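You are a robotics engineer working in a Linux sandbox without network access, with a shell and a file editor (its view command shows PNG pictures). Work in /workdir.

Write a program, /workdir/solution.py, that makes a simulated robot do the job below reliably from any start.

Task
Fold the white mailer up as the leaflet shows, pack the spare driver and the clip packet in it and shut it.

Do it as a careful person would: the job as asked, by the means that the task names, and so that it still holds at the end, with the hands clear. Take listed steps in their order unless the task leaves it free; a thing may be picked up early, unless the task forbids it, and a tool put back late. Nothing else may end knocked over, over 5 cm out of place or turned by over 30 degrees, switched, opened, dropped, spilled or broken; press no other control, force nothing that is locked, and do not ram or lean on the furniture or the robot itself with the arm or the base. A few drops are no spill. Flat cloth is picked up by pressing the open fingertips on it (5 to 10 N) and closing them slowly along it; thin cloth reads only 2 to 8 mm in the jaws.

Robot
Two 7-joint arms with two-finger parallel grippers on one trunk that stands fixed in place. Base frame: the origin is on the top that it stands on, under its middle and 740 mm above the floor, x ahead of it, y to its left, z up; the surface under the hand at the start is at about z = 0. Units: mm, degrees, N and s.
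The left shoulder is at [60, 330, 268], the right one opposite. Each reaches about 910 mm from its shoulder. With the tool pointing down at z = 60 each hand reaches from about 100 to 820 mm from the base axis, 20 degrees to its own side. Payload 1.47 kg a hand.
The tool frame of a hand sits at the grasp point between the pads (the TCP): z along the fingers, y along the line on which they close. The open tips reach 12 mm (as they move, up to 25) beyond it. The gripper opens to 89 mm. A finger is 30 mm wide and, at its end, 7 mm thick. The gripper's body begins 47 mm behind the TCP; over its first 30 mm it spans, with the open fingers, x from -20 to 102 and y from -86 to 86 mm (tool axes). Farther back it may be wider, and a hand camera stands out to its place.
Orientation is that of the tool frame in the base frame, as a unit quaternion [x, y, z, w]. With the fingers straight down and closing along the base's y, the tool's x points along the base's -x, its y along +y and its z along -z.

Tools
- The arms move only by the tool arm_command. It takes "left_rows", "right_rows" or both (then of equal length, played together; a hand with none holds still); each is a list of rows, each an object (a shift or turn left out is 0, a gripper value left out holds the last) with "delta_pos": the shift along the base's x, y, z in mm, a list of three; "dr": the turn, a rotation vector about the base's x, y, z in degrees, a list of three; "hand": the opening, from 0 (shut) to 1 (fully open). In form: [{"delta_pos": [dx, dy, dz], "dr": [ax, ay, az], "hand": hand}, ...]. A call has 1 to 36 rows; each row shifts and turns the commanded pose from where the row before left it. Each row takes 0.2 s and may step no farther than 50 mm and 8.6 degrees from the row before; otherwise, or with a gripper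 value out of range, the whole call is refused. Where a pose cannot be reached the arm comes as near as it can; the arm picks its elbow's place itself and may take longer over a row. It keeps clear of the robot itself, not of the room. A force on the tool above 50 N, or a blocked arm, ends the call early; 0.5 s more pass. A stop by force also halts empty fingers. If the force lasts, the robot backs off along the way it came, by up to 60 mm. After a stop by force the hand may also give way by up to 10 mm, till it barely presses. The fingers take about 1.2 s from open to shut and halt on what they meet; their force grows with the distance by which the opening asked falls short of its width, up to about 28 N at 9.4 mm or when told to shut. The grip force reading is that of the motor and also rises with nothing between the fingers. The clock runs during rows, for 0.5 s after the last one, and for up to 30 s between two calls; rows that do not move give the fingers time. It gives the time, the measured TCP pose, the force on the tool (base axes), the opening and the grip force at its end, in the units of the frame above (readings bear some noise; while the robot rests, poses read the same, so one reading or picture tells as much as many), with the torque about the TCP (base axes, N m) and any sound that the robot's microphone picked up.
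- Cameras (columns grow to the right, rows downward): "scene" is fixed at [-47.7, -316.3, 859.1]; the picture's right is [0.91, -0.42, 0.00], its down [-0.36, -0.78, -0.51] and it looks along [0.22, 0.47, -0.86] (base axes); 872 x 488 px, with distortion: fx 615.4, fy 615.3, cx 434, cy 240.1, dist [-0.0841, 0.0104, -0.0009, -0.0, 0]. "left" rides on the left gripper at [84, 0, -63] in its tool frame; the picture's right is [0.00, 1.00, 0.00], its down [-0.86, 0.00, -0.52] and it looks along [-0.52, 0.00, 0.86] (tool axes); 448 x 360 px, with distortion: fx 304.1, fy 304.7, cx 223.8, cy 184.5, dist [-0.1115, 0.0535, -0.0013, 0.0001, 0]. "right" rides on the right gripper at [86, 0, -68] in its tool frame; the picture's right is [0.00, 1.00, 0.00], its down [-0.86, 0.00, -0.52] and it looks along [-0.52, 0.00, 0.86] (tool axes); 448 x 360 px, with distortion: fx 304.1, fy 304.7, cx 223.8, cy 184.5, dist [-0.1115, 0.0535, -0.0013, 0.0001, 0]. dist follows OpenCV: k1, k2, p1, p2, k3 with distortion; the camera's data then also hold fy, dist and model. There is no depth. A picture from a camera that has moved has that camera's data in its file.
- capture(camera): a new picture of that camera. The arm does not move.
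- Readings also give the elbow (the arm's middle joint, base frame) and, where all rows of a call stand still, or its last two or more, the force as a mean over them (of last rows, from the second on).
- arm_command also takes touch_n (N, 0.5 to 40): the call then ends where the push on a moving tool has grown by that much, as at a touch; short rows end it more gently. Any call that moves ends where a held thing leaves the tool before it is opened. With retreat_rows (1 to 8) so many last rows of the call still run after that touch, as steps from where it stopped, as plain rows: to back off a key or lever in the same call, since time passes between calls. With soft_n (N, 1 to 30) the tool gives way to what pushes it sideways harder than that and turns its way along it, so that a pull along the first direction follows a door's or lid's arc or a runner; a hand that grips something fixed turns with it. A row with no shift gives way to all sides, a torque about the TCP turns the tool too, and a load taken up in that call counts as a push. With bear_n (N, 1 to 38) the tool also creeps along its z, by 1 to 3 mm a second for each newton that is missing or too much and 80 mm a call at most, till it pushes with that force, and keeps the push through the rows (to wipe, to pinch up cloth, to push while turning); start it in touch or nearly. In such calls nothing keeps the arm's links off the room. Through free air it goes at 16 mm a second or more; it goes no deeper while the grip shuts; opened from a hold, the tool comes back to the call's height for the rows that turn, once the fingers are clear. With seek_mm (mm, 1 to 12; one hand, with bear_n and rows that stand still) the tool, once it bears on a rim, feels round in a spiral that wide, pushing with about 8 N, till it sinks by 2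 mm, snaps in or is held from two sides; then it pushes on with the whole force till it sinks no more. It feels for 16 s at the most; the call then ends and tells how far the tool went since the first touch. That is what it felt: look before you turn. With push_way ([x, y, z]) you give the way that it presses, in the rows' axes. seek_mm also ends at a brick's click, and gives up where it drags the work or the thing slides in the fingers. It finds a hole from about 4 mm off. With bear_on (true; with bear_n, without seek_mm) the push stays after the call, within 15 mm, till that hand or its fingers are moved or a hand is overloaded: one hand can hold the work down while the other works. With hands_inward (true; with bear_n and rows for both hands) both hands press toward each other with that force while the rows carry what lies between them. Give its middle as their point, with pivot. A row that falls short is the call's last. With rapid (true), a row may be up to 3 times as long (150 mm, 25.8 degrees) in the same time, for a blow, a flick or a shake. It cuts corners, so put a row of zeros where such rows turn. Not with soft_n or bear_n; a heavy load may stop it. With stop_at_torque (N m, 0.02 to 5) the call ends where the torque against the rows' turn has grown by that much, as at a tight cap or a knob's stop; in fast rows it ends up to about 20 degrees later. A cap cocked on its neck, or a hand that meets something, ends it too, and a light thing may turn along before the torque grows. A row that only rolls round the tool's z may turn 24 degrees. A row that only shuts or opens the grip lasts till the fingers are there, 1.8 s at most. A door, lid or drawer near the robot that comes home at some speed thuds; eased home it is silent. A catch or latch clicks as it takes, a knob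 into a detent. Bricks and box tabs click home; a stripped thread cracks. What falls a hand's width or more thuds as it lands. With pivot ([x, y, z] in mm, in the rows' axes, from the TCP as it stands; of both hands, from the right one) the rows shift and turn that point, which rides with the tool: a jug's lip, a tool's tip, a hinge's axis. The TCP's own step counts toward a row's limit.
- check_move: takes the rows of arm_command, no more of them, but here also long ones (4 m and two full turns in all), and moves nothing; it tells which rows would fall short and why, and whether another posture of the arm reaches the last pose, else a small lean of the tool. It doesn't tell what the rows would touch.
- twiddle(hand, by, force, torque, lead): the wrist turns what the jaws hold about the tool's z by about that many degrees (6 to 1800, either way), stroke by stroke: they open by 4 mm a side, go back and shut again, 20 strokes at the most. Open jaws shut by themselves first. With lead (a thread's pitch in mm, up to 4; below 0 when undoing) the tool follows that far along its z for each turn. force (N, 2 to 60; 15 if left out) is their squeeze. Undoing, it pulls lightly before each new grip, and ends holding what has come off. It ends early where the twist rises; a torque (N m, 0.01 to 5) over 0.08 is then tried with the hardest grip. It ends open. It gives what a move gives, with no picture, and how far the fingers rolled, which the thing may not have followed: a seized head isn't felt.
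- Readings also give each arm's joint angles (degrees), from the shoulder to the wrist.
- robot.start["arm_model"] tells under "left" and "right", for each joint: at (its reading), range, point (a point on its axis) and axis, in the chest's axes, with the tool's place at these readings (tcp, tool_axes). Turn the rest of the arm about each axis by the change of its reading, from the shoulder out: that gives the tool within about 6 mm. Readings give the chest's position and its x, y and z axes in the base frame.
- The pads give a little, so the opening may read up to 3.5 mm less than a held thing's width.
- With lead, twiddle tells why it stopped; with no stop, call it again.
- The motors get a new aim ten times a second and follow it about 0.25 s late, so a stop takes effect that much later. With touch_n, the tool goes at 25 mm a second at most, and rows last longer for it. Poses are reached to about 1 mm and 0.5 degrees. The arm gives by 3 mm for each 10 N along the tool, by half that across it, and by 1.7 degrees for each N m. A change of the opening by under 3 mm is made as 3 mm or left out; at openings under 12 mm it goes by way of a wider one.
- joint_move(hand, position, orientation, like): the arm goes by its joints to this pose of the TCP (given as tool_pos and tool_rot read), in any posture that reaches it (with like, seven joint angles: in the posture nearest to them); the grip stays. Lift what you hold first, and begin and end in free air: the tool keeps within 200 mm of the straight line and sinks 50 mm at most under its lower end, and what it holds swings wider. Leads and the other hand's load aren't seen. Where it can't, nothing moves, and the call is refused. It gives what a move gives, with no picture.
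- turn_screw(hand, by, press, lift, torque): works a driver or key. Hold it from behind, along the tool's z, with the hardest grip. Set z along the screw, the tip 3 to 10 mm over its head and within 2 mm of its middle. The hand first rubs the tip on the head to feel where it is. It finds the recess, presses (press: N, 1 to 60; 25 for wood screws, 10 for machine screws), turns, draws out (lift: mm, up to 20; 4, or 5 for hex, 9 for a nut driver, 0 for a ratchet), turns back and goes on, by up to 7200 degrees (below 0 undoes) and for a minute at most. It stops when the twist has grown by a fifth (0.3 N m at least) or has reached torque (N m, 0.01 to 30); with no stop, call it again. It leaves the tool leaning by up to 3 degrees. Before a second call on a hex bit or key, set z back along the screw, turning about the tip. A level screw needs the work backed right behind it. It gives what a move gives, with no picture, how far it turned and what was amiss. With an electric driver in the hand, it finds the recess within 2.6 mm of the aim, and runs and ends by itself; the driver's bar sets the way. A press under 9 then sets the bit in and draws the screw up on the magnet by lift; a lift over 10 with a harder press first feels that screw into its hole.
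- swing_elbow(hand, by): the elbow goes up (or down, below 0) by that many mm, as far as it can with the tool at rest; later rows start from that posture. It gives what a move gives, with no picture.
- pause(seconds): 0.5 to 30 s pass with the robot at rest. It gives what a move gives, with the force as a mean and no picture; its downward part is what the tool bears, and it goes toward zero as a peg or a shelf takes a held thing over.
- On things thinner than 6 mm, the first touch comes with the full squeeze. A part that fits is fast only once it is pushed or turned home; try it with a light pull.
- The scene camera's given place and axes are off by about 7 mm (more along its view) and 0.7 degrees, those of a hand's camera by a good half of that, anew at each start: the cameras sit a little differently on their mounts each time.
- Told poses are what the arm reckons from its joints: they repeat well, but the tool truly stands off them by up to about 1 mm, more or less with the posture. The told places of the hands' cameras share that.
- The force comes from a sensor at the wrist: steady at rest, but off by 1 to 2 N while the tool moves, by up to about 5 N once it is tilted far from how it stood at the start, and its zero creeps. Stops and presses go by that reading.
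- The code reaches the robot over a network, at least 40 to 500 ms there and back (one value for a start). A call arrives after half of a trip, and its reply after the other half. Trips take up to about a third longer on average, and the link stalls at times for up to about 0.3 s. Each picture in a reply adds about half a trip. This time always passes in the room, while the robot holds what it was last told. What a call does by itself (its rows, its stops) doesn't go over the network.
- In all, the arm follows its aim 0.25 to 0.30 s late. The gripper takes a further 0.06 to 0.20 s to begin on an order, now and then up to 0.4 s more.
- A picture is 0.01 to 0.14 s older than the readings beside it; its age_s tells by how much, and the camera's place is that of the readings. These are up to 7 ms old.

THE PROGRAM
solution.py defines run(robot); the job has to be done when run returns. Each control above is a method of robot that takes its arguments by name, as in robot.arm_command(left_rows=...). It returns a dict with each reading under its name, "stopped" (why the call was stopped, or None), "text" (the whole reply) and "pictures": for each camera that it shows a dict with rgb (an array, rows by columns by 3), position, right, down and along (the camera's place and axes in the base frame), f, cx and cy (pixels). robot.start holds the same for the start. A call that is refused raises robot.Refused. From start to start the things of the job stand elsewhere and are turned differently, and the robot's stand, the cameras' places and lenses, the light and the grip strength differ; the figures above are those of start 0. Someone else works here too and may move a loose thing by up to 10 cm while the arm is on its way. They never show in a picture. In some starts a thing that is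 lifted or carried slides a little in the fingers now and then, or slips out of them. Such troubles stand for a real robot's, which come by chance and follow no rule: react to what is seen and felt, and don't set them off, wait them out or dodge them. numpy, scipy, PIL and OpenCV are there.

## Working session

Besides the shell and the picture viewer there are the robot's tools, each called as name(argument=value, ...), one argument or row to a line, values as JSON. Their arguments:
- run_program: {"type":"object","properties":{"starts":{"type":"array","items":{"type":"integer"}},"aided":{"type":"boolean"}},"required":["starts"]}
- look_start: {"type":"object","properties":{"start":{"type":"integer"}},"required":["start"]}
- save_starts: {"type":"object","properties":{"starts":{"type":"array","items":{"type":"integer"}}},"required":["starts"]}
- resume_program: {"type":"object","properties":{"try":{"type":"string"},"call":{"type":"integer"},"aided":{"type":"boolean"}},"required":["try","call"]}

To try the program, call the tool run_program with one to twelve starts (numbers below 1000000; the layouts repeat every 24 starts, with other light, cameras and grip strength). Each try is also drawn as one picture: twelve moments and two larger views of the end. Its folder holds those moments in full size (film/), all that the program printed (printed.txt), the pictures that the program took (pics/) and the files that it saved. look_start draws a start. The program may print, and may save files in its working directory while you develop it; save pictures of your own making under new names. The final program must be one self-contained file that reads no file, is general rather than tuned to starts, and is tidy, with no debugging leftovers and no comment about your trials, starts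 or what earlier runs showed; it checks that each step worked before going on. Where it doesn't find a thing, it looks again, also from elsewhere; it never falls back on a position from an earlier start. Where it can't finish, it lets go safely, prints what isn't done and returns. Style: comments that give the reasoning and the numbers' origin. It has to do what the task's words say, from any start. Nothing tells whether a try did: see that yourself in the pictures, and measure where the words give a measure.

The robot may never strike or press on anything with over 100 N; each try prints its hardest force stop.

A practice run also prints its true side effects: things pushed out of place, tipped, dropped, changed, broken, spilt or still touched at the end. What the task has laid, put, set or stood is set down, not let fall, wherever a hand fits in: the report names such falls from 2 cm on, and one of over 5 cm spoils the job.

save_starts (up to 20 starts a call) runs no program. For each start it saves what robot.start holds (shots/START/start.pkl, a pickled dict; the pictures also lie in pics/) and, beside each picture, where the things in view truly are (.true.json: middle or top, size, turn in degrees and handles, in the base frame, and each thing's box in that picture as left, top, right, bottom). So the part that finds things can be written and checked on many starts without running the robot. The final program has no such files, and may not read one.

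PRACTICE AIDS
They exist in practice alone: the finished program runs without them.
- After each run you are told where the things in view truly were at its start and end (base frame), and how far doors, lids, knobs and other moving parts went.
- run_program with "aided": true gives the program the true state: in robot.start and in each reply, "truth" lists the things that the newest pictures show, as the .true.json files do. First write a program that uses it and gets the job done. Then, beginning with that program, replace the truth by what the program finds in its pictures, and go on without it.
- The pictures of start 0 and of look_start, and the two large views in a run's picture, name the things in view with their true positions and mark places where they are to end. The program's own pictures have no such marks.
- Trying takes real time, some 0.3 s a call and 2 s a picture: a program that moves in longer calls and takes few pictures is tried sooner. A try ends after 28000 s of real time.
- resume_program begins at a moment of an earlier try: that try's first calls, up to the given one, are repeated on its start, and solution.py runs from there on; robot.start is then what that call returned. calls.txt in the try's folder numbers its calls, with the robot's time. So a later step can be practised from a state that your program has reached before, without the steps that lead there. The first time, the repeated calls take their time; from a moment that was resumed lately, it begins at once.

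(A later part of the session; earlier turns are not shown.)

```bash
cd /workdir && cat vision.py scene.py
```

```text
# ------------------------------------------------------------------ the things

# Sizes of the mailer, measured in calibrated pictures. Its frame has the origin in the middle of the
# floor, x along the front wall and y toward the lid. Every crease is shut at 90 degrees.
CARD = 3.0
HALF_LENGTH, HALF_WIDTH = 83.3, 49.0
WALL, LID, TUCK = 63.0, 94.7, 55.0
EAR_X, WING_X = 80.0, 72.0
SIDE_FOLD, SIDE_END = 146.6, 216.0

Panel = namedtuple('Panel', 'parent hinge out outline')     # `out`: azimuth in which it leaves its crease
Marks = namedtuple('Marks', 'panel point out cut')          # points along the edges of all panels


def panel(parent, hinge, out, *corners):
    outline = np.array(corners, float)
    if cv2.contourArea(outline.astype(np.float32), oriented=True) < 0:
        outline = outline[::-1]
    return Panel(parent, vec(*hinge, 0), out, outline)


def symmetric(*corners):
    return [*corners, *[(-x, y) for x, y in corners[::-1]]]


def mailer_panels():
    top, end = HALF_WIDTH + WALL, HALF_WIDTH + WALL + LID
    panels = {
        'floor': panel(None, (0, 0), 0, *symmetric((HALF_LENGTH, -HALF_WIDTH), (HALF_LENGTH, HALF_WIDTH))),
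        'front': panel('floor', (0, -HALF_WIDTH), -90, *symmetric((EAR_X, -top), (EAR_X, -HALF_WIDTH))),
        'back': panel('floor', (0, HALF_WIDTH), 90, *symmetric((EAR_X, HALF_WIDTH), (EAR_X, top))),
        'lid': panel('back', (0, top), 90, *symmetric((WING_X, top), (WING_X, end))),
        'tuck': panel('lid', (0, end), 90, *symmetric((67.5, end), (67.5, 242), (62, 256), (48, end + TUCK)))}
    ear = (EAR_X, 52), (124, 52), (124, 93.5), (100, 109), (EAR_X, 109)
    for s in (1, -1):
        for name, parent, corners in (
                ('front ear', 'front', [(x, -y) for x, y in ear]),
                ('back ear', 'back', ear),
                ('wing', 'lid', ((WING_X, 113), (92, 120), (110, 133), (125.5, 154), (125.5, 180), (WING_X, 199))),
                ('outer', 'floor', ((HALF_LENGTH, -50.5), (SIDE_FOLD, -50.5), (SIDE_FOLD, 50.5), (HALF_LENGTH, 50.5))),
                ('rim', ('outer', s), ((SIDE_FOLD, -46), (153.2, -46), (153.2, 46), (SIDE_FOLD, 46))),
                ('inner', ('rim', s), ((153.2, -46), (213.3, -43), (213.3, 43), (153.2, 46)))):
            panels[name, s] = panel(parent, (s * corners[0][0], 0), 90 - s * 90, *np.array(corners) * (s, 1))
    return panels


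def side_creases(side):
    return ('outer', side), ('rim', side), ('inner', side)


class Card:
    """A thing of flat convex panels joined by creases: the mailer, or the leaflet as one leaning panel."""

    def __init__(self, panels, **angles):
        self.panels = panels
        self.frame = None
        self.angles = {name: angles.get(name, 0.0) for name in panels}
        self.locked = set()     # creases that can no longer move
        self.sides = []         # outward normals and offsets of each panel's edges
        rows = []
        for index, part in enumerate(panels.values()):
            steps = np.roll(part.outline, -1, axis=0) - part.outline
            lengths = np.linalg.norm(steps, axis=1)
            normals = steps[:, ::-1] * (1, -1) / lengths[:, None]
            self.sides.append((normals, (normals * part.outline).sum(axis=1)))
            for corner, step, count, normal in zip(part.outline, steps, (lengths // 6).astype(int), normals):
                rows += [(index, *(corner + step * (i + 0.5) / count), 0, *normal, 0) for i in range(count)]
        rows = np.array(rows)
        beyond = rows[:, 1:3] + 4 * rows[:, 4:6]
        joined = np.any([self.within(i, beyond) for i in range(len(panels))], axis=0)
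        self.marks = Marks(rows[:, 0].astype(int), rows[:, 1:4], rows[:, 4:], ~joined)

    def within(self, index, flat, margin=0.0):
        normals, offsets = self.sides[index]
        return (flat[:, :2] @ normals.T <= offsets + margin).all(axis=1)

    def loose(self):
        """The creases whose panels neither lie on the table nor are locked."""
        def raised(name):
            return name is not None and (self.angles[name] > 3 or raised(self.panels[name].parent))

        return [name for name in self.panels if raised(name) and name not in self.locked]

    def poses(self, frame, angles):
        """Attitudes and shifts that take the middle plane of each panel from the flat blank to the base frame."""
        poses = {None: (turn(UP * frame.yaw), vec(frame.x, frame.y, CARD / 2))}
        for name, part in self.panels.items():
            rot, shift = poses[part.parent]
            folded = rot @ turn(heading(part.out - 90) * angles[name])
            poses[name] = folded, shift + (rot - folded) @ part.hinge
        return [np.array(column) for column in zip(*map(poses.get, self.panels))]

    def stance(self, name):
        """The slope of a panel, and how far its crease has gone from where it lies in the flat blank."""
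        part, index = self.panels[name], list(self.panels).index(name)
        rot, shift = [column[index] for column in self.poses(self.frame, self.angles)]
        along = rot @ heading(part.out)
        return (azimuth((along @ heading(self.frame.yaw + part.out), along[2])),
                rot @ part.hinge + shift - self.frame.at(*part.hinge[:2], CARD / 2))

    def edges(self, frame, angles):
        """Places of the marks, their outward directions and the normals of their panels."""
        rots, shifts = self.poses(frame, angles)
        rots = rots[self.marks.panel]
        return (np.einsum('nij,nj->ni', rots, self.marks.point) + shifts[self.marks.panel],
                np.einsum('nij,nj->ni', rots, self.marks.out), rots[:, :, 2])

    def hits(self, eye, points, angles):
        """For each panel, how many mm beyond each point the ray from the eye meets it; inf if it doesn't."""
        rays = points - eye
        lengths = np.linalg.norm(rays, axis=1)
        beyond = []
        for index, (rot, shift) in enumerate(zip(*self.poses(self.frame, angles))):
            origin, along = (eye - shift) @ rot, rays @ rot
            share = -origin[2] / (along[:, 2] + 1e-9)
            met = self.within(index, origin + along * share[:, None], CARD / 2)
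            beyond.append(np.where(met & (share > 0), (share - 1) * lengths, np.inf))
        return np.array(beyond)

    def visible(self, view, angles):
        """The marks where a white face ends in this view: against the table, or at the dark flutes of a cut edge.

        Gives which they are, on which face of the card they lie, their pixels and the pixel steps outward.
        """
        points, out, normals = self.edges(self.frame, angles)
        sight = view.eye - points
        sight /= np.linalg.norm(sight, axis=1)[:, None]
        facing = (sight * normals).sum(axis=1)
        lift = np.sign(facing)[:, None] * CARD / 2
        points = points + lift * normals
        own = self.marks.panel, np.arange(len(points))
        before, behind = self.hits(view.eye, points, angles), self.hits(view.eye, points + 5 * out, angles)
        before[own] = behind[own] = np.inf
        flutes = self.marks.cut & ((sight * out).sum(axis=1) > 0.4)
        pixels = view.project(points)
        on_table = np.isinf(behind).all(axis=0) & (view.sample(view.backdrop, pixels) < 0.5)
        seen = (np.abs(facing) > 0.17) & (before.min(axis=0) > 0) & view.shows(points) & (flutes | on_table)
        across = (view.project(points + np.cross(out, normals)) - pixels)[:, ::-1] * (1, -1)
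        across *= (np.sign((across * (view.project(points + out) - pixels)).sum(axis=1))
                   / np.linalg.norm(across, axis=1))[:, None]
        return np.flatnonzero(seen), lift[seen], pixels[seen], across[seen]

    def cover(self, view):
        """The pixels that the thing takes up in a view, with a small margin."""
        mask = np.zeros(view.light.shape, np.uint8)
        points = self.edges(self.frame, self.angles)[0]
        ahead = (points - view.eye) @ view.axes[:, 2] > 20
        for index in np.unique(self.marks.panel[ahead]):
            pixels = view.project(points[ahead & (self.marks.panel == index)])
            cv2.fillConvexPoly(mask, cv2.convexHull(pixels.astype(np.int32)), 1)
        return cv2.dilate(mask, np.ones((9, 9))) > 0

    def search(self, views, xs, ys, yaws):
        """Put the thing at that point of a grid where most of its cut edges have white within and dark without."""
        step = xs[1] - xs[0]
        points, out, _ = self.edges(Frame(0, 0, 0), self.angles)
        pairs = np.array([points - out * step * 0.8, points + out * step * 0.8])[:, self.marks.cut]
        pairs = pairs[:, ::pairs.shape[1] // 60]
        shifts = np.array(list(itertools.product(xs, ys, [0])), np.float32)
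        scores = np.zeros((len(yaws), len(shifts)))
        for score, yaw in zip(scores, yaws):
            turned = (pairs @ turn(UP * yaw).T).astype(np.float32)
            for view in views:
                within, without = view.sample(view.light, view.project(turned[:, None] + shifts[:, None]))
                score += np.nansum(np.clip(within - without, -0.6, 0.6), axis=1)
        yaw, shift = np.unravel_index(scores.argmax(), scores.shape)
        self.frame = Frame(*map(float, shifts[shift, :2]), float(yaws[yaw]))

    def search_crease(self, views, crease):
        """If the edges that turn with a crease are not found at its angle, but clearly at another, take that."""
        def share(angle):
            found = []
            for view in views:
                which, _, pixels, across = self.visible(view, {**self.angles, crease: angle})
                found += list(view.find_edges(pixels, across, 2.5)[1][turning[which]])
            return sum(found) / (len(found) + 5)

        flat, upright = [self.edges(self.frame, {**self.angles, crease: angle})[0] for angle in (0, 90)]
        turning = np.linalg.norm(upright - flat, axis=1) > 10
        best = max(range(0, 101, 4), key=share)
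        if share(best) > share(self.angles[crease]) + 0.4:
            self.angles = {**self.angles, crease: best}

    def fit(self, views, creases=(), cameras=()):
        """Fit place and turn, and the given creases and cameras, to the edges; gives the share of edges found."""
        def unpack(numbers):
            for camera, error in zip(cameras, numbers[3 + len(creases):].reshape(-1, 8)):
                camera.error = error
            return Frame(*numbers[:3]), {**self.angles, **dict(zip(creases, numbers[3:]))}

        def misses(numbers):
            points, _, normals = self.edges(*unpack(numbers))
            return np.concatenate([((view.project(points[which] + lift * normals[which]) - found) * across).sum(axis=1)
                                   for view, which, lift, found, across in matches])

        # What is known beforehand weighs like this many mm or degrees for one pixel.
        doubt = np.r_[20, 20, 10, [5] * len(creases), [1, 1, 1, 8, 8, 8, 2, 2] * len(cameras)]
        first = numbers = np.r_[self.frame[:3], [self.angles[c] for c in creases], np.ravel([c.error for c in cameras])]
        for reach in (12, 7, 4, 3):
            matches, sought = [], 0
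            for view in views:
                which, lift, pixels, across = self.visible(view, self.angles)
                found, clear = view.find_edges(pixels, across, reach)
                matches.append((view, which[clear], lift[clear], found[clear], across[clear]))
                sought += len(which)
            numbers = least_squares(lambda n: np.r_[misses(n), (n - first) / doubt], numbers, loss='cauchy',
                                    f_scale=reach / 5, max_nfev=15, bounds=(first - 3 * doubt, first + 3 * doubt)).x
            self.frame, self.angles = unpack(numbers)
        self.matches = matches  # DEV
        self.res = misses(numbers)  # DEV
        return (np.abs(misses(numbers)) < 1.5).sum() / max(sought, 40)


class Item:
    """A small carton that is to be packed. `tints` is the range of its tint (see View) over that of the table."""

    def __init__(self, name, size, tints):
        self.name, self.size, self.tints = name, vec(*size), tints
        self.frame = None       # x along its length
        self.doubted = False    # whether it may have moved since it was seen

    @staticmethod
    def corners(frame, size):
        return frame.place(np.array(list(itertools.product((-0.5, 0.5), (-0.5, 0.5), (0, 1)))) * size)

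    def balls(self):
        radius = self.size[1] / 2
        along = np.linspace(-1, 1, 3) * (self.size[0] / 2 - radius * 0.6)
        return np.array([(*self.frame.at(x, 0, self.size[2] / 2), radius) for x in along])

    def lies_in(self, view):
        """Whether a view shows its tint all over the place where its top should be."""
        top = np.array(list(itertools.product(np.linspace(-0.42, 0.42, 8), np.linspace(-0.36, 0.36, 5), [1])))
        return view.bare(self.frame.place(top * self.size)) <= 0.1

    def sightings(self, view, covered):
        """Misfit in mm, frame and size (flat or on its side) for each patch of its tint outside the `covered` pixels.

        A patch is compared with the carton's outline by how far each reaches in 24 directions.
        """
        mask = (view.tint > self.tints[0]) & ~covered
        mask = cv2.morphologyEx(mask.astype(np.uint8), cv2.MORPH_OPEN, np.ones((3, 3)))
        directions = np.array([heading(a)[:2] for a in range(0, 360, 15)]).T
        for outline in cv2.findContours(mask, cv2.RETR_EXTERNAL, cv2.CHAIN_APPROX_SIMPLE)[0]:
            middle = view.ground(cv2.minAreaRect(outline)[0], self.size[2] / 2)
            scale = np.linalg.norm(middle - view.eye) / view.picture['f']
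            if not 0.4 < cv2.contourArea(cv2.convexHull(outline)) * scale ** 2 / self.size[:2].prod() < 4:
                continue
            if np.median(view.tint[cv2.drawContours(np.zeros_like(mask), [outline], 0, 1, -1) > 0]) > self.tints[1]:
                continue
            reach = (outline[:, 0] @ directions).max(axis=0) + 1.2      # blur and shadow take that many pixels
            for (size, doubt), yaw in itertools.product(((self.size, 0), (self.size[[0, 2, 1]], 0.4)), (0, 60, 120)):
                fit = least_squares(
                    lambda n: (view.project(self.corners(Frame(*n), size)) @ directions).max(axis=0) - reach,
                    (*middle[:2], yaw), max_nfev=12)
                yield np.sqrt(np.mean(fit.fun ** 2)) * scale + doubt, Frame(*fit.x), size


# ------------------------------------------------------------------ seeing

class Camera:
    """What is learnt about a hand's camera: how it truly sits, and the tint that it gives the table."""

    def __init__(self):
        self.error = np.zeros(8)        # a turn and a shift in its own axes; its arm's error along the table
        self.table_tint = 0.0


class View:
    """A picture from a hand's camera, without the parts that the robot hides."""

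    def __init__(self, picture, camera, robot_balls):
        self.picture, self.camera, self.robot_balls = picture, camera, robot_balls
        self.rgb = np.asarray(picture['rgb'], np.float32)
        self.told_axes = np.array([picture['right'], picture['down'], picture['along']]).T
        hidden = np.zeros(self.rgb.shape[:2], np.uint8)
        depths = (robot_balls[:, :3] - self.eye) @ self.told_axes[:, 2]
        for pixel, depth, radius in zip(self.project(robot_balls[:, :3]), depths, robot_balls[:, 3]):
            if depth > 1.5 * radius:
                cv2.circle(hidden, pixel.astype(int).tolist(), int(picture['f'] * (radius + 3) / depth), 1, -1)
        # White card and brown table differ most in blue; the logarithm takes out the strength of the light.
        self.light = np.where(hidden, np.nan, np.log(self.rgb[..., 2] + 10)).astype(np.float32)
        # Green over red stays the same in shadow: 0 on the table, 0.09 on the floor, 0.17 on white, 0.7 on green.
        red, green, _ = cv2.split(cv2.GaussianBlur(self.rgb, (0, 0), 0.8) + 4)
        self.tint = np.log(green / red) - camera.table_tint
        self.backdrop = np.zeros_like(self.tint)        # 1 where white card would not stand out

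    @property
    def eye(self):
        return self.picture['position'] + self.told_axes @ self.camera.error[3:6] + vec(*self.camera.error[6:], 0)

    @property
    def axes(self):
        return self.told_axes @ turn(self.camera.error[:3])

    def project(self, points):
        lens = self.picture
        axes = self.axes.astype(points.dtype)
        local = ((points - self.eye.astype(points.dtype)).reshape(-1, 3) @ axes).reshape(points.shape)
        depth = np.maximum(local[..., 2], 1)
        x, y = local[..., 0] / depth, local[..., 1] / depth
        k1, k2, p1, p2, k3 = map(float, lens.get('dist', [0] * 5))
        r2 = np.minimum(x * x + y * y, 1.5)     # the lens formula holds only within the picture
        gain = 1 + r2 * (k1 + r2 * (k2 + r2 * k3)) + 2 * (p1 * y + p2 * x) * (r2 < 1.5)
        return np.stack([lens['cx'] + lens['f'] * (x * gain + p2 * r2),
                         lens['cy'] + lens.get('fy', lens['f']) * (y * gain + p1 * r2)], axis=-1)

    def ground(self, pixel, height):
        """The point at that height which a pixel shows."""
        lens = self.picture
        bent = np.array([[[(pixel[0] - lens['cx']) / lens['f'], (pixel[1] - lens['cy']) / lens['f']]]])
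        ray = self.axes @ np.r_[cv2.undistortPoints(bent, np.eye(3), vec(*lens.get('dist', [0] * 5))).ravel(), 1]
        return self.eye + ray * (height - self.eye[2]) / min(ray[2], -0.05)

    @staticmethod
    def sample(image, pixels):
        """Values of an image at pixels; nan outside."""
        return ndimage.map_coordinates(image, (pixels[..., 1], pixels[..., 0]), order=1, cval=np.nan)

    def shows(self, points):
        return ~np.isnan(self.sample(self.light, self.project(points)))

    def bare(self, points):
        """The share of some points at which the table is seen."""
        return np.mean(self.shows(points) & (self.sample(self.tint, self.project(points)) < 0.07))

    def find_edges(self, pixels, across, reach):
        """Within `reach` pixels along `across`, where the picture darkens most, and whether it does so clearly."""
        steps = np.arange(-reach - 1, reach + 1.1, 0.5)
        blue = np.exp(self.sample(self.light, pixels[:, None] + across[:, None] * steps[:, None]))
        fall, steps = np.nan_to_num(blue[:, :-4] - blue[:, 4:]), steps[2:-2]
        best = np.arange(len(pixels)), (fall * (1 - 0.5 * (steps / reach) ** 2)).argmax(axis=1)
        weight = np.maximum(fall - 0.5 * fall[best][:, None], 1e-9) * (np.abs(steps - steps[best[1], None]) <= 2)
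        offset = weight @ steps / weight.sum(axis=1) - 0.3      # blur makes what is white that much larger
        return pixels + across * offset[:, None], fall[best] > 0.14 * blue[best]


# ------------------------------------------------------------------ the scene

HIGH = 270              # fingertips travel at this height: over the leaflet (265) and the raised lid (215)
LEAFLET_SLOPE = 54      # the leaflet is a sheet of 420 x 328 mm that leans back from 96 mm before its middle
AMPLE = 12              # clearance that is safe, since the things are placed to about 3 mm
AHEAD = 625             # a wall stands behind the table, 640 mm ahead of the robot
ARM_LEVERS = vec(7, 8, 6, 7, 4, 5, 2)       # mm that the hand goes, at most, for one degree of each joint

Posture = namedtuple('Posture', 'room joints swept')


def as_balls(points, radius=0.0):
    return np.c_[points, np.full(len(points), radius)]


def parked(hand):
    return Way(vec(290, 530 if hand == 'left' else -530, HIGH + 50), attitude(0), OPEN)


def approach(way, high=HIGH):
    """From the travelling height straight down to a waypoint."""
    return [way.at_height(z) for z in np.linspace(max(high, way.point[2]), way.point[2], 4)]


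def choose(options, what, ample=0.7):
    """Of (room, choice) pairs in the order of preference, the first with ample room, else the roomiest."""
    most, best = 0.25, None
    for room, choice in options:
        if room > most:
            most, best = room, choice
        if most > ample:
            break
    if best is None:
        raise Trouble(f'there is no room to {what}')
    return best


class Scene:
    """Where the things are, as the hands' cameras last saw them, and how much room they leave the arms."""

    def __init__(self, body):
        self.body = body
        self.cameras = {h: Camera() for h in HANDS}
        self.mailer = Card(mailer_panels())
        self.leaflet = Card({'sheet': panel(None, (0, -96), 90, *symmetric((210, -96), (210, 232)))},
                            sheet=LEAFLET_SLOPE)
        self.items = [Item('spare driver', (74, 36, 22), (0.10, 0.35)), Item('clip packet', (62, 42, 17), (0.33, 9))]
        self.table = None       # lines that bound it: unit normals and offsets
        self.failed = {h: [] for h in HANDS}        # waypoints that the hands could not get to
        self.idle = {h: arm.balls(next(arm.postures([parked(h)]))[1][0], OPEN) for h, arm in body.arm.items()}

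    def view(self, hand):
        picture = self.body.robot.capture(camera=hand)['pictures'][hand]
        view = View(picture, self.cameras[hand], np.vstack([MAST, *map(self.body.balls, HANDS)]))
        if self.leaflet.frame:
            view.backdrop[self.leaflet.cover(view)] = 1
        return view

    def survey(self, views, central):
        """Find everything in views from all round; the flat blank serves to calibrate the cameras."""
        mailer, leaflet = self.mailer, self.leaflet
        mailer.search(central, np.arange(-120, 420, 12), np.arange(-360, 361, 12), np.arange(0, 360, 6))
        if mailer.fit(views, cameras=list(self.cameras.values())) < 0.6:
            self.cameras = {h: Camera() for h in HANDS}
            raise Trouble('the mailer was not found')
        points, out, _ = mailer.edges(mailer.frame, mailer.angles)
        beside = (points + 14 * out)[mailer.marks.cut]
        for camera in self.cameras.values():
            camera.table_tint += np.nanpercentile(
                [view.sample(view.tint, view.project(beside)) for view in views if view.camera is camera], 30)
        views = [View(view.picture, view.camera, view.robot_balls) for view in views]
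        self.outline_table(views)
        ahead = [view for view in views if view.axes[0, 2] > -0.2]
        leaflet.search(ahead, np.arange(250, 700, 20), np.arange(-600, 601, 20), np.arange(-135, -44, 6))
        if leaflet.fit(views) < 0.45:
            leaflet.frame = None        # not on the part of the table where the hands will work
        for item in self.items:
            self.spot(item, views)

    def outline_table(self, views):
        """The table is convex: take the hull of the wide brown patches round the mailer."""
        grid = np.stack(np.meshgrid(np.arange(-600.0, 800, 10), np.arange(-900.0, 900, 10), [0.0]), axis=-1)[:, :, 0]
        brown = np.zeros(grid.shape[:2], bool)
        for view in views:
            tint = view.sample(cv2.blur(view.tint, (5, 5)), view.project(grid))
            brown |= ndimage.binary_opening(view.shows(grid) & (tint < 0.04), np.ones((5, 5)))
        patches = ndimage.label(brown)[0]
        near = np.linalg.norm(self.mailer.frame.local(grid), axis=-1) < 350
        self.table = ConvexHull(grid[np.isin(patches, patches[brown & near])][:, :2]).equations

    def spot(self, item, views):
        """Look for an item in these views; tells whether it was found."""
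        cards = [card for card in (self.mailer, self.leaflet) if card.frame]
        sightings = [sighting for view in views
                     for sighting in item.sightings(view, np.any([card.cover(view) for card in cards], axis=0))
                     if sighting[0] < 2.2 and self.table_margin(sighting[1].at(0, 0)) > -20]
        if sightings:
            _, item.frame, item.size = min(sightings, key=lambda sighting: sighting[0])
            item.doubted = False
        return bool(sightings)

    def track(self, views, creases):
        """Measure the mailer anew, searching round its last place if it isn't there; tells whether it was found.

        The named creases may stand at any angle, the others are near their last ones.
        """
        mailer = self.mailer
        last, angles = mailer.frame, mailer.angles
        for moved in (False, True):
            if moved:
                steps = np.arange(-120, 121, 10)
                mailer.search(views, last.x + steps, last.y + steps, last.yaw + np.arange(-40, 41, 4))
            share = mailer.fit(views, mailer.loose())
            if creases:
                for crease in creases:
                    mailer.search_crease(views, crease)
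                share = mailer.fit(views, mailer.loose())
            self.share = share  # DEV
            if share > 0.6:
                return True
            mailer.frame, mailer.angles = last, angles
        return False

    def table_margin(self, points):
        return -(points[..., :2] @ self.table[:, :2].T + self.table[:, 2]).max()

    def leaflet_gap(self, balls):
        if self.leaflet.frame is None:
            return np.inf
        x, y, z = self.leaflet.frame.local(balls[:, :3]).T
        sheet = z * cos(LEAFLET_SLOPE) - (y + 96) * sin(LEAFLET_SLOPE)
        return (np.max([np.abs(x) - 210, y - 97, z - 265, sheet], axis=0) - balls[:, 3]).min()

    def mailer_balls(self, frame=None, **angles):
        return as_balls(self.mailer.edges(frame or self.mailer.frame, {**self.mailer.angles, **angles})[0][::2])

    def item_balls(self, but=None):
        return [item.balls() for item in self.items if item.frame and item is not but]

    def clearance(self, balls, obstacles):
        """Least distance of an arm from its own shoulder, the wall, the leaflet and other obstacles."""
        return min(gap(balls[SHOULDER], balls[FOREARM]), AHEAD - (balls[:, 0] + balls[:, 3]).max(),
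                   self.leaflet_gap(balls), gap(balls[MOVING], obstacles))

    def posture(self, hand, ways, obstacles):
        """The freest posture along waypoints: its room, from 0 (none) to 1, its joint angles and the balls it sweeps."""
        arm, best = self.body.arm[hand], Posture(-np.inf, None, None)
        for ease, path in arm.postures(ways):
            swept = [arm.balls(joints, way.width) for joints, way in zip(path, ways)]
            clear = min(self.clearance(balls, obstacles) for balls in swept) / AMPLE
            room = ease * min(1, clear) if clear > 0 else clear + ease - 1
            if room > best.room:
                best = Posture(room, path[0], swept)
            if room > 0.85:
                break
        return best

    def room(self, hand, ways, *obstacles):
        """The same for a motion that is only planned; most are ruled out quickly by the gripper alone."""
        obstacles = np.vstack([MAST, self.idle[OTHER[hand]][COLUMN], *obstacles])
        gripper = np.vstack([hand_balls(way) for way in ways])
        if any(way.resembles(failed) for way in ways for failed in self.failed[hand]):
            return Posture(0, None, None)
        if min(gap(gripper, obstacles), gap(gripper, self.idle[hand][COLUMN]), self.leaflet_gap(gripper)) < 2:
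            return Posture(0, None, None)
        return self.posture(hand, ways, obstacles)

    def swings_clear(self, hand, start, end, obstacles, margin):
        """Whether an arm clears everything by `margin` on the straight way between two postures.

        The robot goes that way only if the tool stays within 200 mm of a straight line and sinks 50 mm at most.
        """
        arm = self.body.arm[hand]
        path = np.linspace(start, end, int(np.abs(end - start) @ ARM_LEVERS / 40) + 3)
        tools = np.array([arm.forward(joints)[2] for joints in path])
        line = np.linspace(tools[0], tools[-1], 20)
        return (cdist(tools, line).min(axis=1).max() < 190 and tools[:, 2].min() > line[:, 2].min() - 40
                and all(self.clearance(arm.balls(joints, self.body.width(hand)), obstacles) >= margin
                        for joints in path))

    def swing_route(self, hand, start, end, obstacles, attempt):
        """Postures to swing through: at the first attempt the end alone, else after one drawn ever farther afield."""
        arm, chance = self.body.arm[hand], np.random.default_rng(attempt)

        def clearance(joints):
            return self.clearance(arm.balls(joints, self.body.width(hand)), obstacles)

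        margin = min((2 + attempt) * AMPLE, clearance(start), clearance(end)) - 4
        if attempt == 0 and self.swings_clear(hand, start, end, obstacles, margin):
            return [end]
        for spread in np.linspace(8, 45, 1500):
            via = start + (end - start) * chance.random(7) + chance.normal(0, spread, 7)
            if (arm.ease(via) > 0.3 and clearance(via) > margin
                    and all(self.swings_clear(hand, via, other, obstacles, margin) for other in (start, end))):
                return [via, end]
        raise Barred(f'the {hand} arm has no free way')
```

```bash
cd /workdir && cat ways.py plan.py
```

```text
# ------------------------------------------------------------------ the motions
# All are told in the frame of the mailer, with x toward the side of the hand that makes them, or in the frame
# of a crease. The numbers follow from the sizes of the panels and of a finger (30 wide, 6.5 thick).

FINGER = 6.5
PINCH = 28              # a flap is pinched this far from its crease
FLAT = 20               # a flap that stands lower than this many degrees has no room for a finger under it
SIDE_HAND = {1: 'right', -1: 'left'}

# Flaps whose free edge can be picked up: middle of the crease; azimuth and length of the flap; the push on the
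# edge at which friction lifts it against the crease; places along the crease that have a straight edge; and how
# far behind the crease the blank may be held down without another crease giving way first.
Handle = namedtuple('Handle', 'x y out length load offsets behind')
HANDLES = {'tuck': Handle(0, HALF_WIDTH + WALL + LID, 90, TUCK, 14, (0, 30, -30), (76,)),
           ('inner', 1): Handle(151, 0, 0, 65, 6, (0,), (90, 140, 190)),
           ('inner', -1): Handle(-151, 0, 180, 65, 6, (0,), (90, 140, 190)),
           'front': Handle(0, -HALF_WIDTH, -90, WALL, 14, (32, -32, 60, -60), (70,))}


def over(way, z):
    """The waypoint raised so that the lowest corner of its fingers is at height z."""
    drop = abs(way.rot[2, 0]) * 15 + abs(way.rot[2, 1]) * (way.width / 2 + FINGER)
    return way.by(0).at_height(z + drop)


def swung(way, pivot, rotvec):
    """The waypoint turned about an axis through `pivot`."""
    return way._replace(point=pivot + turn(rotvec) @ (way.point - pivot), rot=turn(rotvec) @ way.rot)


def carried(way, old, new):
    """Where a hand that holds a thing has to be for it to go from one frame to another."""
    old, new = old.side(1), new.side(1)
    return way._replace(point=new.place(old.local(way.point)), rot=turn(UP * (new.yaw - old.yaw)) @ way.rot)


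def hinge_frame(box, flap, along=0, camera=90):
    """Frame on a flap's crease: x out along the flap, y toward the camera, which is `camera` degrees from there."""
    x, y, out = HANDLES[flap][:3]
    place = box.at(*(vec(x, y, 0) + heading(out + 90) * along))[:2]
    if camera * box.mirror > 0:
        return Frame(*place, box.bearing(out), 1)
    return Frame(*place, box.bearing(out) - 180, -1)


def edge_way(hinge, out, z):
    """Shut fingers with their back `out` from the crease, leaning in a little so as to catch a 3 mm edge."""
    return hinge.way(out + FINGER, 0, z, 90, 180, 1.5)


def straddle_ways(hinge, length, angle=0):
    """One finger stays behind the crease while the other scoops up a flap that stands at about `angle`."""
    angle = max(0, angle - 10)
    out = length * cos(angle) + 6
    sweep = [(length * cos(a) + 1, length * sin(a) - 11) for a in (20, 34, 48) if a > angle]
    return [hinge.way(x, 0, z, 90, width=x + 10, pad=0)
            for x, z in ((out, length + 5), (out, max(8, length * sin(angle) - 14)), *sweep, (10, length - 27))]


def lifted(way, hinge, radius, angle):
    """The hand that holds a flap upright while the panel before it, `radius` long, rises to that angle."""
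    return way.shifted(radius * (heading(hinge.bearing(0)) * (cos(angle) - 1) + UP * sin(angle)))


def tuck_frame(box):
    """On the crease of the tuck flap, for the hand that comes from the far side."""
    return hinge_frame(box, 'tuck', 30)


def side_frame(box):
    """On the last crease of a side flap."""
    return hinge_frame(box, ('inner', 1), camera=-90)


def raising_way(box, angle):
    """Holds the tuck flap with back wall and lid in line at that angle; past the vertical the hand leans along."""
    hinge = tuck_frame(box)
    way = lifted(hinge.way(-0.1 * max(0, angle - 90), 0, PINCH + 6, 90), hinge, WALL + LID, angle)
    return swung(way, way.point - UP * PINCH, heading(box.yaw) * max(0, angle - 104) / 2)


def raising_ways(box, work):
    """The main poses of that hand; the last two are at the work place."""
    return [*straddle_ways(tuck_frame(box), TUCK, 50), raising_way(box, 45), raising_way(box, 88),
            *[raising_way(work.side(box.mirror), angle) for angle in (56, 141)]]


def floor_way(box):
    """Holds the floor down, clear of the rising back wall and its ear."""
    return box.way(66, -12, 0, 0, 20, 5)


def brace_way(box):
    """Holds the floor down in line with the far hand's push on the edge of the front wall."""
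    return box.way(-30, 6, 0, 5, 30, 16)


def pin_way(box):
    """Holds the flat side flap down with the fingers apart, so that the mailer can't turn about them."""
    return box.way(150, -3, 0, 0, width=40)


def far_pin_way(box):
    """The same with shut fingers, and so far out that the wing of the lid passes."""
    return box.way(168, -3, 0, 0, 0, 10)


def front_wall_ways(box):
    """Raise the front wall with the back of a finger, and push it over.

    The finger rises a little faster than the wall's edge: else friction would jam the edge on it.
    """
    def at(out, z):
        return box.way(-20, -HALF_WIDTH - out - FINGER - CARD / 2, z, 180)

    rise = [at(WALL * cos(a), WALL * sin(a) - overlap) for a, overlap in (
        (18, 15), (30, 13), (42, 11), (54, 10), (70, 9), (90, 9))]
    return [at(WALL + 8, 80), at(WALL + 8, 5), *rise], [at(50 * cos(a), CARD + 50 * sin(a)) for a in range(90, 143, 13)]


def front_grip_ways(box):
    """Over the front wall, astride it even if it leans out by 40 degrees, setting it upright, and away."""
    return [box.way(x, y - HALF_WIDTH, z, 0, 0, 15, width, pad=90)
            for x, y, z, width in ((52, 12, 80, 60), (52, 12, 36, 60), (52, 5, 36, 10), (150, 0, 110, 30))]


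def ear_ways(box, back):
    """Fold the front ear, hook the back ear forward, fold it. `back` is the angle of the back wall.

    Both are pushed to about 150 degrees and spring back to 85. Only one finger of the open hand goes behind the
    back ear, since the lid's wing is in the way of the rest.
    """
    def at(x, y, z=21, lean=0):
        return box.way(x, y, z, 0, 90, lean, pad=90)

    behind = np.interp(back, (58, 79), (84, 70))
    front = [at(x, y, 24) for x, y in ((126, -74), (126, -40), (116, -28), (96, -20), (70, -16), (46, -20))]
    hook = [over(box.way(x, y, 0, 0, 0, lean, 84, pad=90), 6) for x, y, lean in (
        (155, 20, 20), (155, behind, 20), (129, behind, 20), (127, 38, 20), (108, 16, 5), (150, 16, 5))]
    rear = [at(x, y, lean=10) for x, y in ((142, 0), (142, 38), (122, 33), (108, 25), (94, 21), (70, 19), (46, 24))]
    return (front, [at(70, -14), at(104, -16), at(150, -16), *hook, *rear],
            [at(70, 16, lean=6), at(104, 16), at(150, 16)])


def side_way(box, x, y, z, width=0, out=0, forward=18, pad=None):
    """Camera to the front, jaws across a side wall; the wrist leans outward and, to clear the lid, forward."""
    way = box.way(x, y, z, -90, -90, forward, width, pad)
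    return way._replace(rot=turn(heading(box.bearing(0) + 90) * out) @ way.rot)


def roll_ways(box, rolled=False):
    """The inner finger rolls the side flap up and over the ears; the outer one ends behind the wall.

    A flap that has been `rolled` before hangs over the ears, and the outer finger has to bring it upright first.
    """
    def arc(angle, *more):
        return 90 + 84 * cos(angle), 4 + 84 * sin(angle), *more

    def ways(pad, *poses):
        return [side_way(box, x, 22, *more, pad=pad) for x, *more in poses]

    if rolled:
        up = ways(0, (150, 135, 52, 20), (150, 60, 52, 30), (135, 45, 52, 30), (92, 48, 52, 16))
    else:
        up = ways(180, (180, 135, 30), (180, 60, 30), *[arc(a, 30) for a in (45, 58, 70, 82)], arc(94, 34, 4),
                  arc(108, 44, 8), arc(122, 54, 12))
    return (up + ways(180, (42, 61, 52, 10, 22), (47, 48, 40, 4, 28))
            + ways(0, (86, 38, 32, 0, 30), (85.5, 33, 22, 0, 30), (85.5, 28, 11, 0, 30)))


def clamp_ways(box):
    """Over a finished side wall, astride it, and out from under the other hand."""
    return [side_way(box, x, y, z, 30, forward=lean) for x, y, z, lean in (
        (EAR_X, -32, 86, 26), (EAR_X, -8, 37, 26), (200, -38, 110, 10))]


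def wing_ways(box):
    """The front finger stays before the lid while the other brings the wing round; then they pinch it flat."""
    return [box.way(x, y, z, 0, 0, 33, width, pad=-90) for x, y, z, width in (
        (122, 78, 110, 14), (122, 40, 110, 14), (116, 26, 110, 30), (100, 17, 112, 46), (78, 16, 118, 46),
        (58, 20, 124, 40), (57, 40, 124, 14))]


def lid_point(lid, tuck, along, off=0):
    """y and z of a point on the lid (`along` < 0) or the tuck flap, from their crease, `off` outside its middle."""
    def toward(angle):
        return vec(-sin(angle), cos(angle))

    slope = lid + (tuck if along > 0 else 0)
    return vec(HALF_WIDTH, WALL + CARD / 2) + LID * toward(lid) + along * toward(slope) + off * toward(slope - 90)


def tuck_way(box, lid, tuck, width=0):
    """Pinches the tuck flap from its free edge, with the lid and the flap at these angles."""
    return box.way(44, *lid_point(lid, tuck, PINCH), 180, -90, lid + tuck, width)


def closing_ways(box):
    """Sweep the tuck flap down; astride it and the lid, lead it to the front wall and in behind it; push the lid home.

    The flap must be bent by over 107 degrees when it passes the wall, and at 115 it meets the wings. The hand's arc
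    lies 2.5 mm too far back: that only shifts the loose box, whereas too far forward the flap would open.
    """
    def astride(lid, tuck, front, rear=0, width=0):
        tip = lid_point(lid, tuck, front, CARD / 2)
        span = lid_point(lid, tuck, -rear, CARD / 2) - tip if rear else vec(width, 0)
        return box.way(20, tip[0] + 2.5, tip[1], 180, -90, azimuth(span), np.linalg.norm(span), pad=-90)

    sweep = [box.way(20, y, z, 180, width=50, pad=-90) for y, z in ((85, 228), (85, 184), (24, 184))]
    sweep += [astride(*pose, width=width) for *pose, width in (
        (0, 65, 41, 56), (0, 85, 40, 56), (0, 100, 38, 50), (2, 114, 36, 40))]
    lead = [astride(lid, 117, 30, rear) for lid, rear in ((10, 24), (22, 30), (36, 35), (48, 36), (56, 36), (64, 36))]
    home = [astride(*pose) for pose in ((69, 116, 29, 37), (75, 113, 20, 42), (80, 105, 12, 46))]
    home += [box.way(20, *lid_point(lid, 0, -rear, CARD / 2), 180, -90, lean, width, pad=90)
             for lid, rear, width, lean in ((82, 42, 50, -10), (84, 32, 10, -10), (88, 28, 10, -2))]
    return sweep, lead, home


PACKING_LEAN = 14       # the wrist leans forward by this much in the box, so an item is taken with the same lean


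def item_way(frame, size, camera, lean=PACKING_LEAN):
    """Jaws on an item, 10 mm below its top: on its long sides (camera 0 or 180) or on its ends."""
    return frame.way(0, 0, max(size[2] - 10, 2 + 15 * abs(sin(lean))), camera, camera, lean,
                     size[0] if camera % 180 else size[1])


def packing_ways(box, size):
    """Over the box and in it, with 8 mm from the middle left for the inner finger; the knuckles lean off the wall."""
    low = side_way(box, 28, 2, size[2] - 10 + CARD + size[1] / 2 * sin(8), size[1], -8, PACKING_LEAN)
    low = low.shifted(heading(box.bearing(0)) * (39 - size[1]) / 2)
    return [low._replace(point=box.at(18, 2, 68 + size[2])), low]


# ------------------------------------------------------------------ choosing places

# Flat, the blank is too long for the room between the mast and the leaflet. So its back wall is raised at `staging`,
# with the hand of side `holder` on its floor; back and front wall are creased at `work`; and each side is folded at
# its place in `sides`. Where there is room, the last three are the same.
Plan = namedtuple('Plan', 'staging holder work sides')

# Places for the mailer, the best first: far enough out for both arms to point down, front wall toward the robot.
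PLACES = [Frame(305 + x, y, yaw - 90) for x, y, yaw in sorted(
    itertools.product((-40, -20, -10, 0, 15, 30, 50, 75, 100, 125, 150), range(-240, 241, 20), range(-60, 61, 10)),
    key=lambda step: np.abs(step) @ (1.5, 1, 3))]


def room_for_both(scene, side, ways, hold):
    """Room for the hand of one side on its waypoints while the other hand is at `hold`."""
    room, _, swept = scene.room(SIDE_HAND[-side], [hold])
    return room > 0.25 and min(room, scene.room(SIDE_HAND[side], [ways[0].at_height(HIGH), *ways], *swept).room)


def room_to_lie(scene, place):
    """Room on the table for the open mailer, with its lid leaning back."""
    flaps = place.place(np.array([(-220, 0, 0), (220, 0, 0), (0, -120, 0), (0, 60, 0)]))
    return min(scene.table_margin(flaps), scene.leaflet_gap(scene.mailer_balls(place, back=56))) / AMPLE


def room_to_fold(scene, box):
    """Room for folding one side, at the poses in which the hands come nearest to things or their limits.

    That is always tight, so 0.65 of the room counts as the whole.
    """
    other, ears = box.side(-box.mirror), ear_ways(box, 66)
    pry = edge_way(side_frame(box), 73, 0)
    front, clamp = front_grip_ways(other)[2], clamp_ways(other)[1]
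    room = room_to_lie(scene, box.side(1))
    for ways, hold in (([*ears[0][::2], *ears[1][3::2]], front), ([pry, *roll_ways(box)[4::3]], clamp),
                       (wing_ways(box)[::3], clamp)):
        if room > 0.25:
            room = min(room, room_for_both(scene, box.mirror, ways, hold))
    return room > 0.25 and room / 0.65


def room_to_shut(scene, box):
    ways = [tuck_way(box, 0, 0), tuck_way(box, -25, 78), *[ways[-1] for ways in closing_ways(box)]]
    return room_for_both(scene, box.mirror, ways[:3], clamp_ways(box.side(-box.mirror))[1])


def leaflet_side(scene, place):
    return 1 if scene.leaflet.frame and place.local(scene.leaflet.frame.at(0, 0))[0] > 0 else -1


def room_to_raise(scene, box, work):
    """Room to raise the back wall, with the hand of the side of `box` holding the blank."""
    ways = raising_ways(box, work)
    return min(room_for_both(scene, -box.mirror, ways[:-2], floor_way(box)),
               room_for_both(scene, -box.mirror, ways[-3:], far_pin_way(work.side(box.mirror))),
               scene.leaflet_gap(scene.mailer_balls(box.side(1), tuck=40)) / AMPLE)


def room_at_front(scene, box):
    """The same for the front wall."""
    pry = edge_way(hinge_frame(box, 'front', -32, -90), WALL + 8, 0)
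    return min(room_for_both(scene, -box.mirror, [pry], brace_way(box)),
               room_for_both(scene, -box.mirror, [pry, front_wall_ways(box)[1][-1]], pin_way(box)))


def plans(scene):
    sides = {side: choose(((room_to_fold(scene, place.side(side)), place) for place in PLACES), 'fold the mailer')
             for side in SIDE_HAND}
    for work in (*sides.values(), *PLACES):
        near = leaflet_side(scene, work)
        room = room_to_lie(scene, work) > 0.5 and max(room_at_front(scene, work.side(side)) for side in SIDE_HAND)
        if room > 0.4:
            for back, aside, holder in itertools.product((150, 170, 190, 120), (0, 50), (-near, near)):
                box = work.shifted(-aside * near, -back).side(holder)
                yield room_to_raise(scene, box, work), Plan(box.side(1), holder, work, sides)


def plan_route(scene, goal):
    """Frames on the way of the flat blank: straight, or sideways first if it would brush the leaflet."""
    start = scene.mailer.frame
    steps = vec(goal.x - start.x, goal.y - start.y, wrap(goal.yaw - start.yaw))
    routes = [[Frame(*(start[:3] + steps * t - vec(bend * 4 * t * (1 - t), 0, 0))) for t in np.arange(1, 7) / 6]
              for bend in (0, 30, 60, 90)]
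    gaps = [min(scene.leaflet_gap(scene.mailer_balls(frame)) for frame in route) for route in routes]
    return routes[np.argmax(np.minimum(gaps, 10))]


def short_routes(route):
    """The route and its first parts, ending up to 40 mm nearer, where the flat tuck flap is clear of the leaflet."""
    step = -heading(route[-1].yaw + 90) * 40 / len(route)
    nearer = [Frame(*(frame[:3] + step * (index + 1))) for index, frame in enumerate(route)]
    return nearer, nearer[:-1], nearer[:-2], nearer[:-3]


def holders(scene, hand, hinge, handle, swept):
    """Ways to hold the blank down in line with a flap while the other arm, which sweeps `swept`, picks that up."""
    for aside, lean, behind, toward, flip in itertools.product(
            (0, 20, -20, 40, -40), (22, 0, 32), handle.behind, range(0, 360, 30), (0, 180)):
        way = over(hinge.way(-behind, aside, 0, toward + flip, toward, lean), CARD)
        yield scene.room(hand, approach(way), *swept, *scene.item_balls()).room, way


def drawing_ways(mailer, flap, hinge, route):
    """The main poses of the hand that picks up a flap and draws the blank along a route."""
    length, angle = HANDLES[flap].length, mailer.angles[flap]
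    ways = straddle_ways(hinge, length, angle)[1:]
    if angle < FLAT:
        ways[:-1] = edge_way(hinge, length + 8, 0), ways[0]
    return ways + [carried(ways[-1], mailer.frame, frame) for frame in route]


def grips_on_blank(scene, whole_route):
    """Flap, hand, frame on the crease, holder and route with which the blank can be picked up and drawn."""
    mailer = scene.mailer
    for flap, handle in HANDLES.items():
        routes = [whole_route] if flap == 'tuck' or mailer.angles['tuck'] >= FLAT else short_routes(whole_route)
        for route, along, side, camera in itertools.product(routes, handle.offsets, SIDE_HAND, (90, -90)):
            hand, hinge = SIDE_HAND[side], hinge_frame(mailer.frame, flap, along, camera)
            first, *later = drawing_ways(mailer, flap, hinge, route)
            crossed = side * sin(hinge.bearing(0)) > 0.25       # the flap points to the holding hand's side
            if crossed or scene.table_margin(first.point) < 5:
                continue
            room, _, swept = scene.room(hand, approach(first) + later, scene.idle[OTHER[hand]], *scene.item_balls())
            if room > 0.25:
                for holding, holder in holders(scene, OTHER[hand], hinge, handle, swept[:-len(route)]):
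                    yield min(room, holding), (flap, hand, hinge, holder, route)
                    if holding >= room:
                        break


def nearer_first(y):
    return HANDS if y > 0 else HANDS[::-1]


def room_to_grip(scene, item, hand, way, *obstacles):
    wide = way.opened(min(OPEN, way.width + 30))
    return scene.room(hand, approach(wide), scene.idle[OTHER[hand]], *scene.item_balls(item), *obstacles).room


def packing_grips(scene, item, frame, places):
    """Hand and camera side with which an item that lies at `frame` can be taken for packing."""
    box = np.vstack([scene.mailer_balls(place, back=90, front=90) for place in places])
    for hand, camera in itertools.product(nearer_first(frame.y), (0, 180)):
        yield room_to_grip(scene, item, hand, item_way(frame, item.size, camera), box), (hand, camera)


def is_aside(scene, item, point, places, route):
    """Whether an item there is clear of the blank on its route and of the fingers round the mailer's places."""
    radius = np.linalg.norm(item.size[:2]) / 2
    return (all(max(np.abs(place.local(point)[:2] + (0, 25)) - (250, 125)) > radius + 5 for place in places)
            and all(gap(as_balls([point], radius), scene.mailer_balls(frame)) > 10 for frame in route))


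def moves_aside(scene, item, places, route):
    """Hand, grip and new frame that bring an item out of the way, to where it can be taken for packing."""
    spots = [vec(x, y, 0) for x in range(140, 560, 20) for y in range(-700, 701, 20)]
    spots = [p for p in spots if scene.table_margin(p) > 50 and scene.leaflet_gap(as_balls([p])) > 60
             and min(np.linalg.norm((p - arm.shoulder)[:2]) for arm in scene.body.arm.values()) > 250
             and all(gap(as_balls([p]), balls) > 75 for balls in scene.item_balls(item))
             and is_aside(scene, item, p, places, route)]
    spots.sort(key=lambda p: np.linalg.norm(p - item.frame.at(0, 0)))
    for hand, lean, camera in itertools.product(nearer_first(item.frame.y), (14, 0, 28, -14, -28, 40, -40),
                                                (0, 180, 90, -90)):
        way = item_way(item.frame, item.size, camera, lean)
        taking = room_to_grip(scene, item, hand, way, scene.mailer_balls())
        if taking < 0.25:
            continue
        for spot, yaw in itertools.product(spots[:40:4], range(0, 360, 45)):
            frame = Frame(*spot[:2], yaw)
            room = min(taking, room_to_grip(scene, item, hand, carried(way, item.frame, frame), scene.mailer_balls()))
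            if room > 0.25 and any(packing > 0.7 for packing, _ in packing_grips(scene, item, frame, places)):
                yield room, (hand, way, frame)
                if room == taking:
                    break


def viewpoints(scene, target):
    """Hands and poses from which a point on the table is seen 20 degrees off the vertical, between the fingers."""
    for camera, hand in itertools.product((0, 90, -90, 45, -45, 180), nearer_first(target[1])):
        way = Way(target + heading(camera) * 50 + UP * (HIGH + 20), attitude(camera), OPEN)
        if scene.room(hand, [way], scene.idle[OTHER[hand]]).room > 0.6:
            yield hand, way
```

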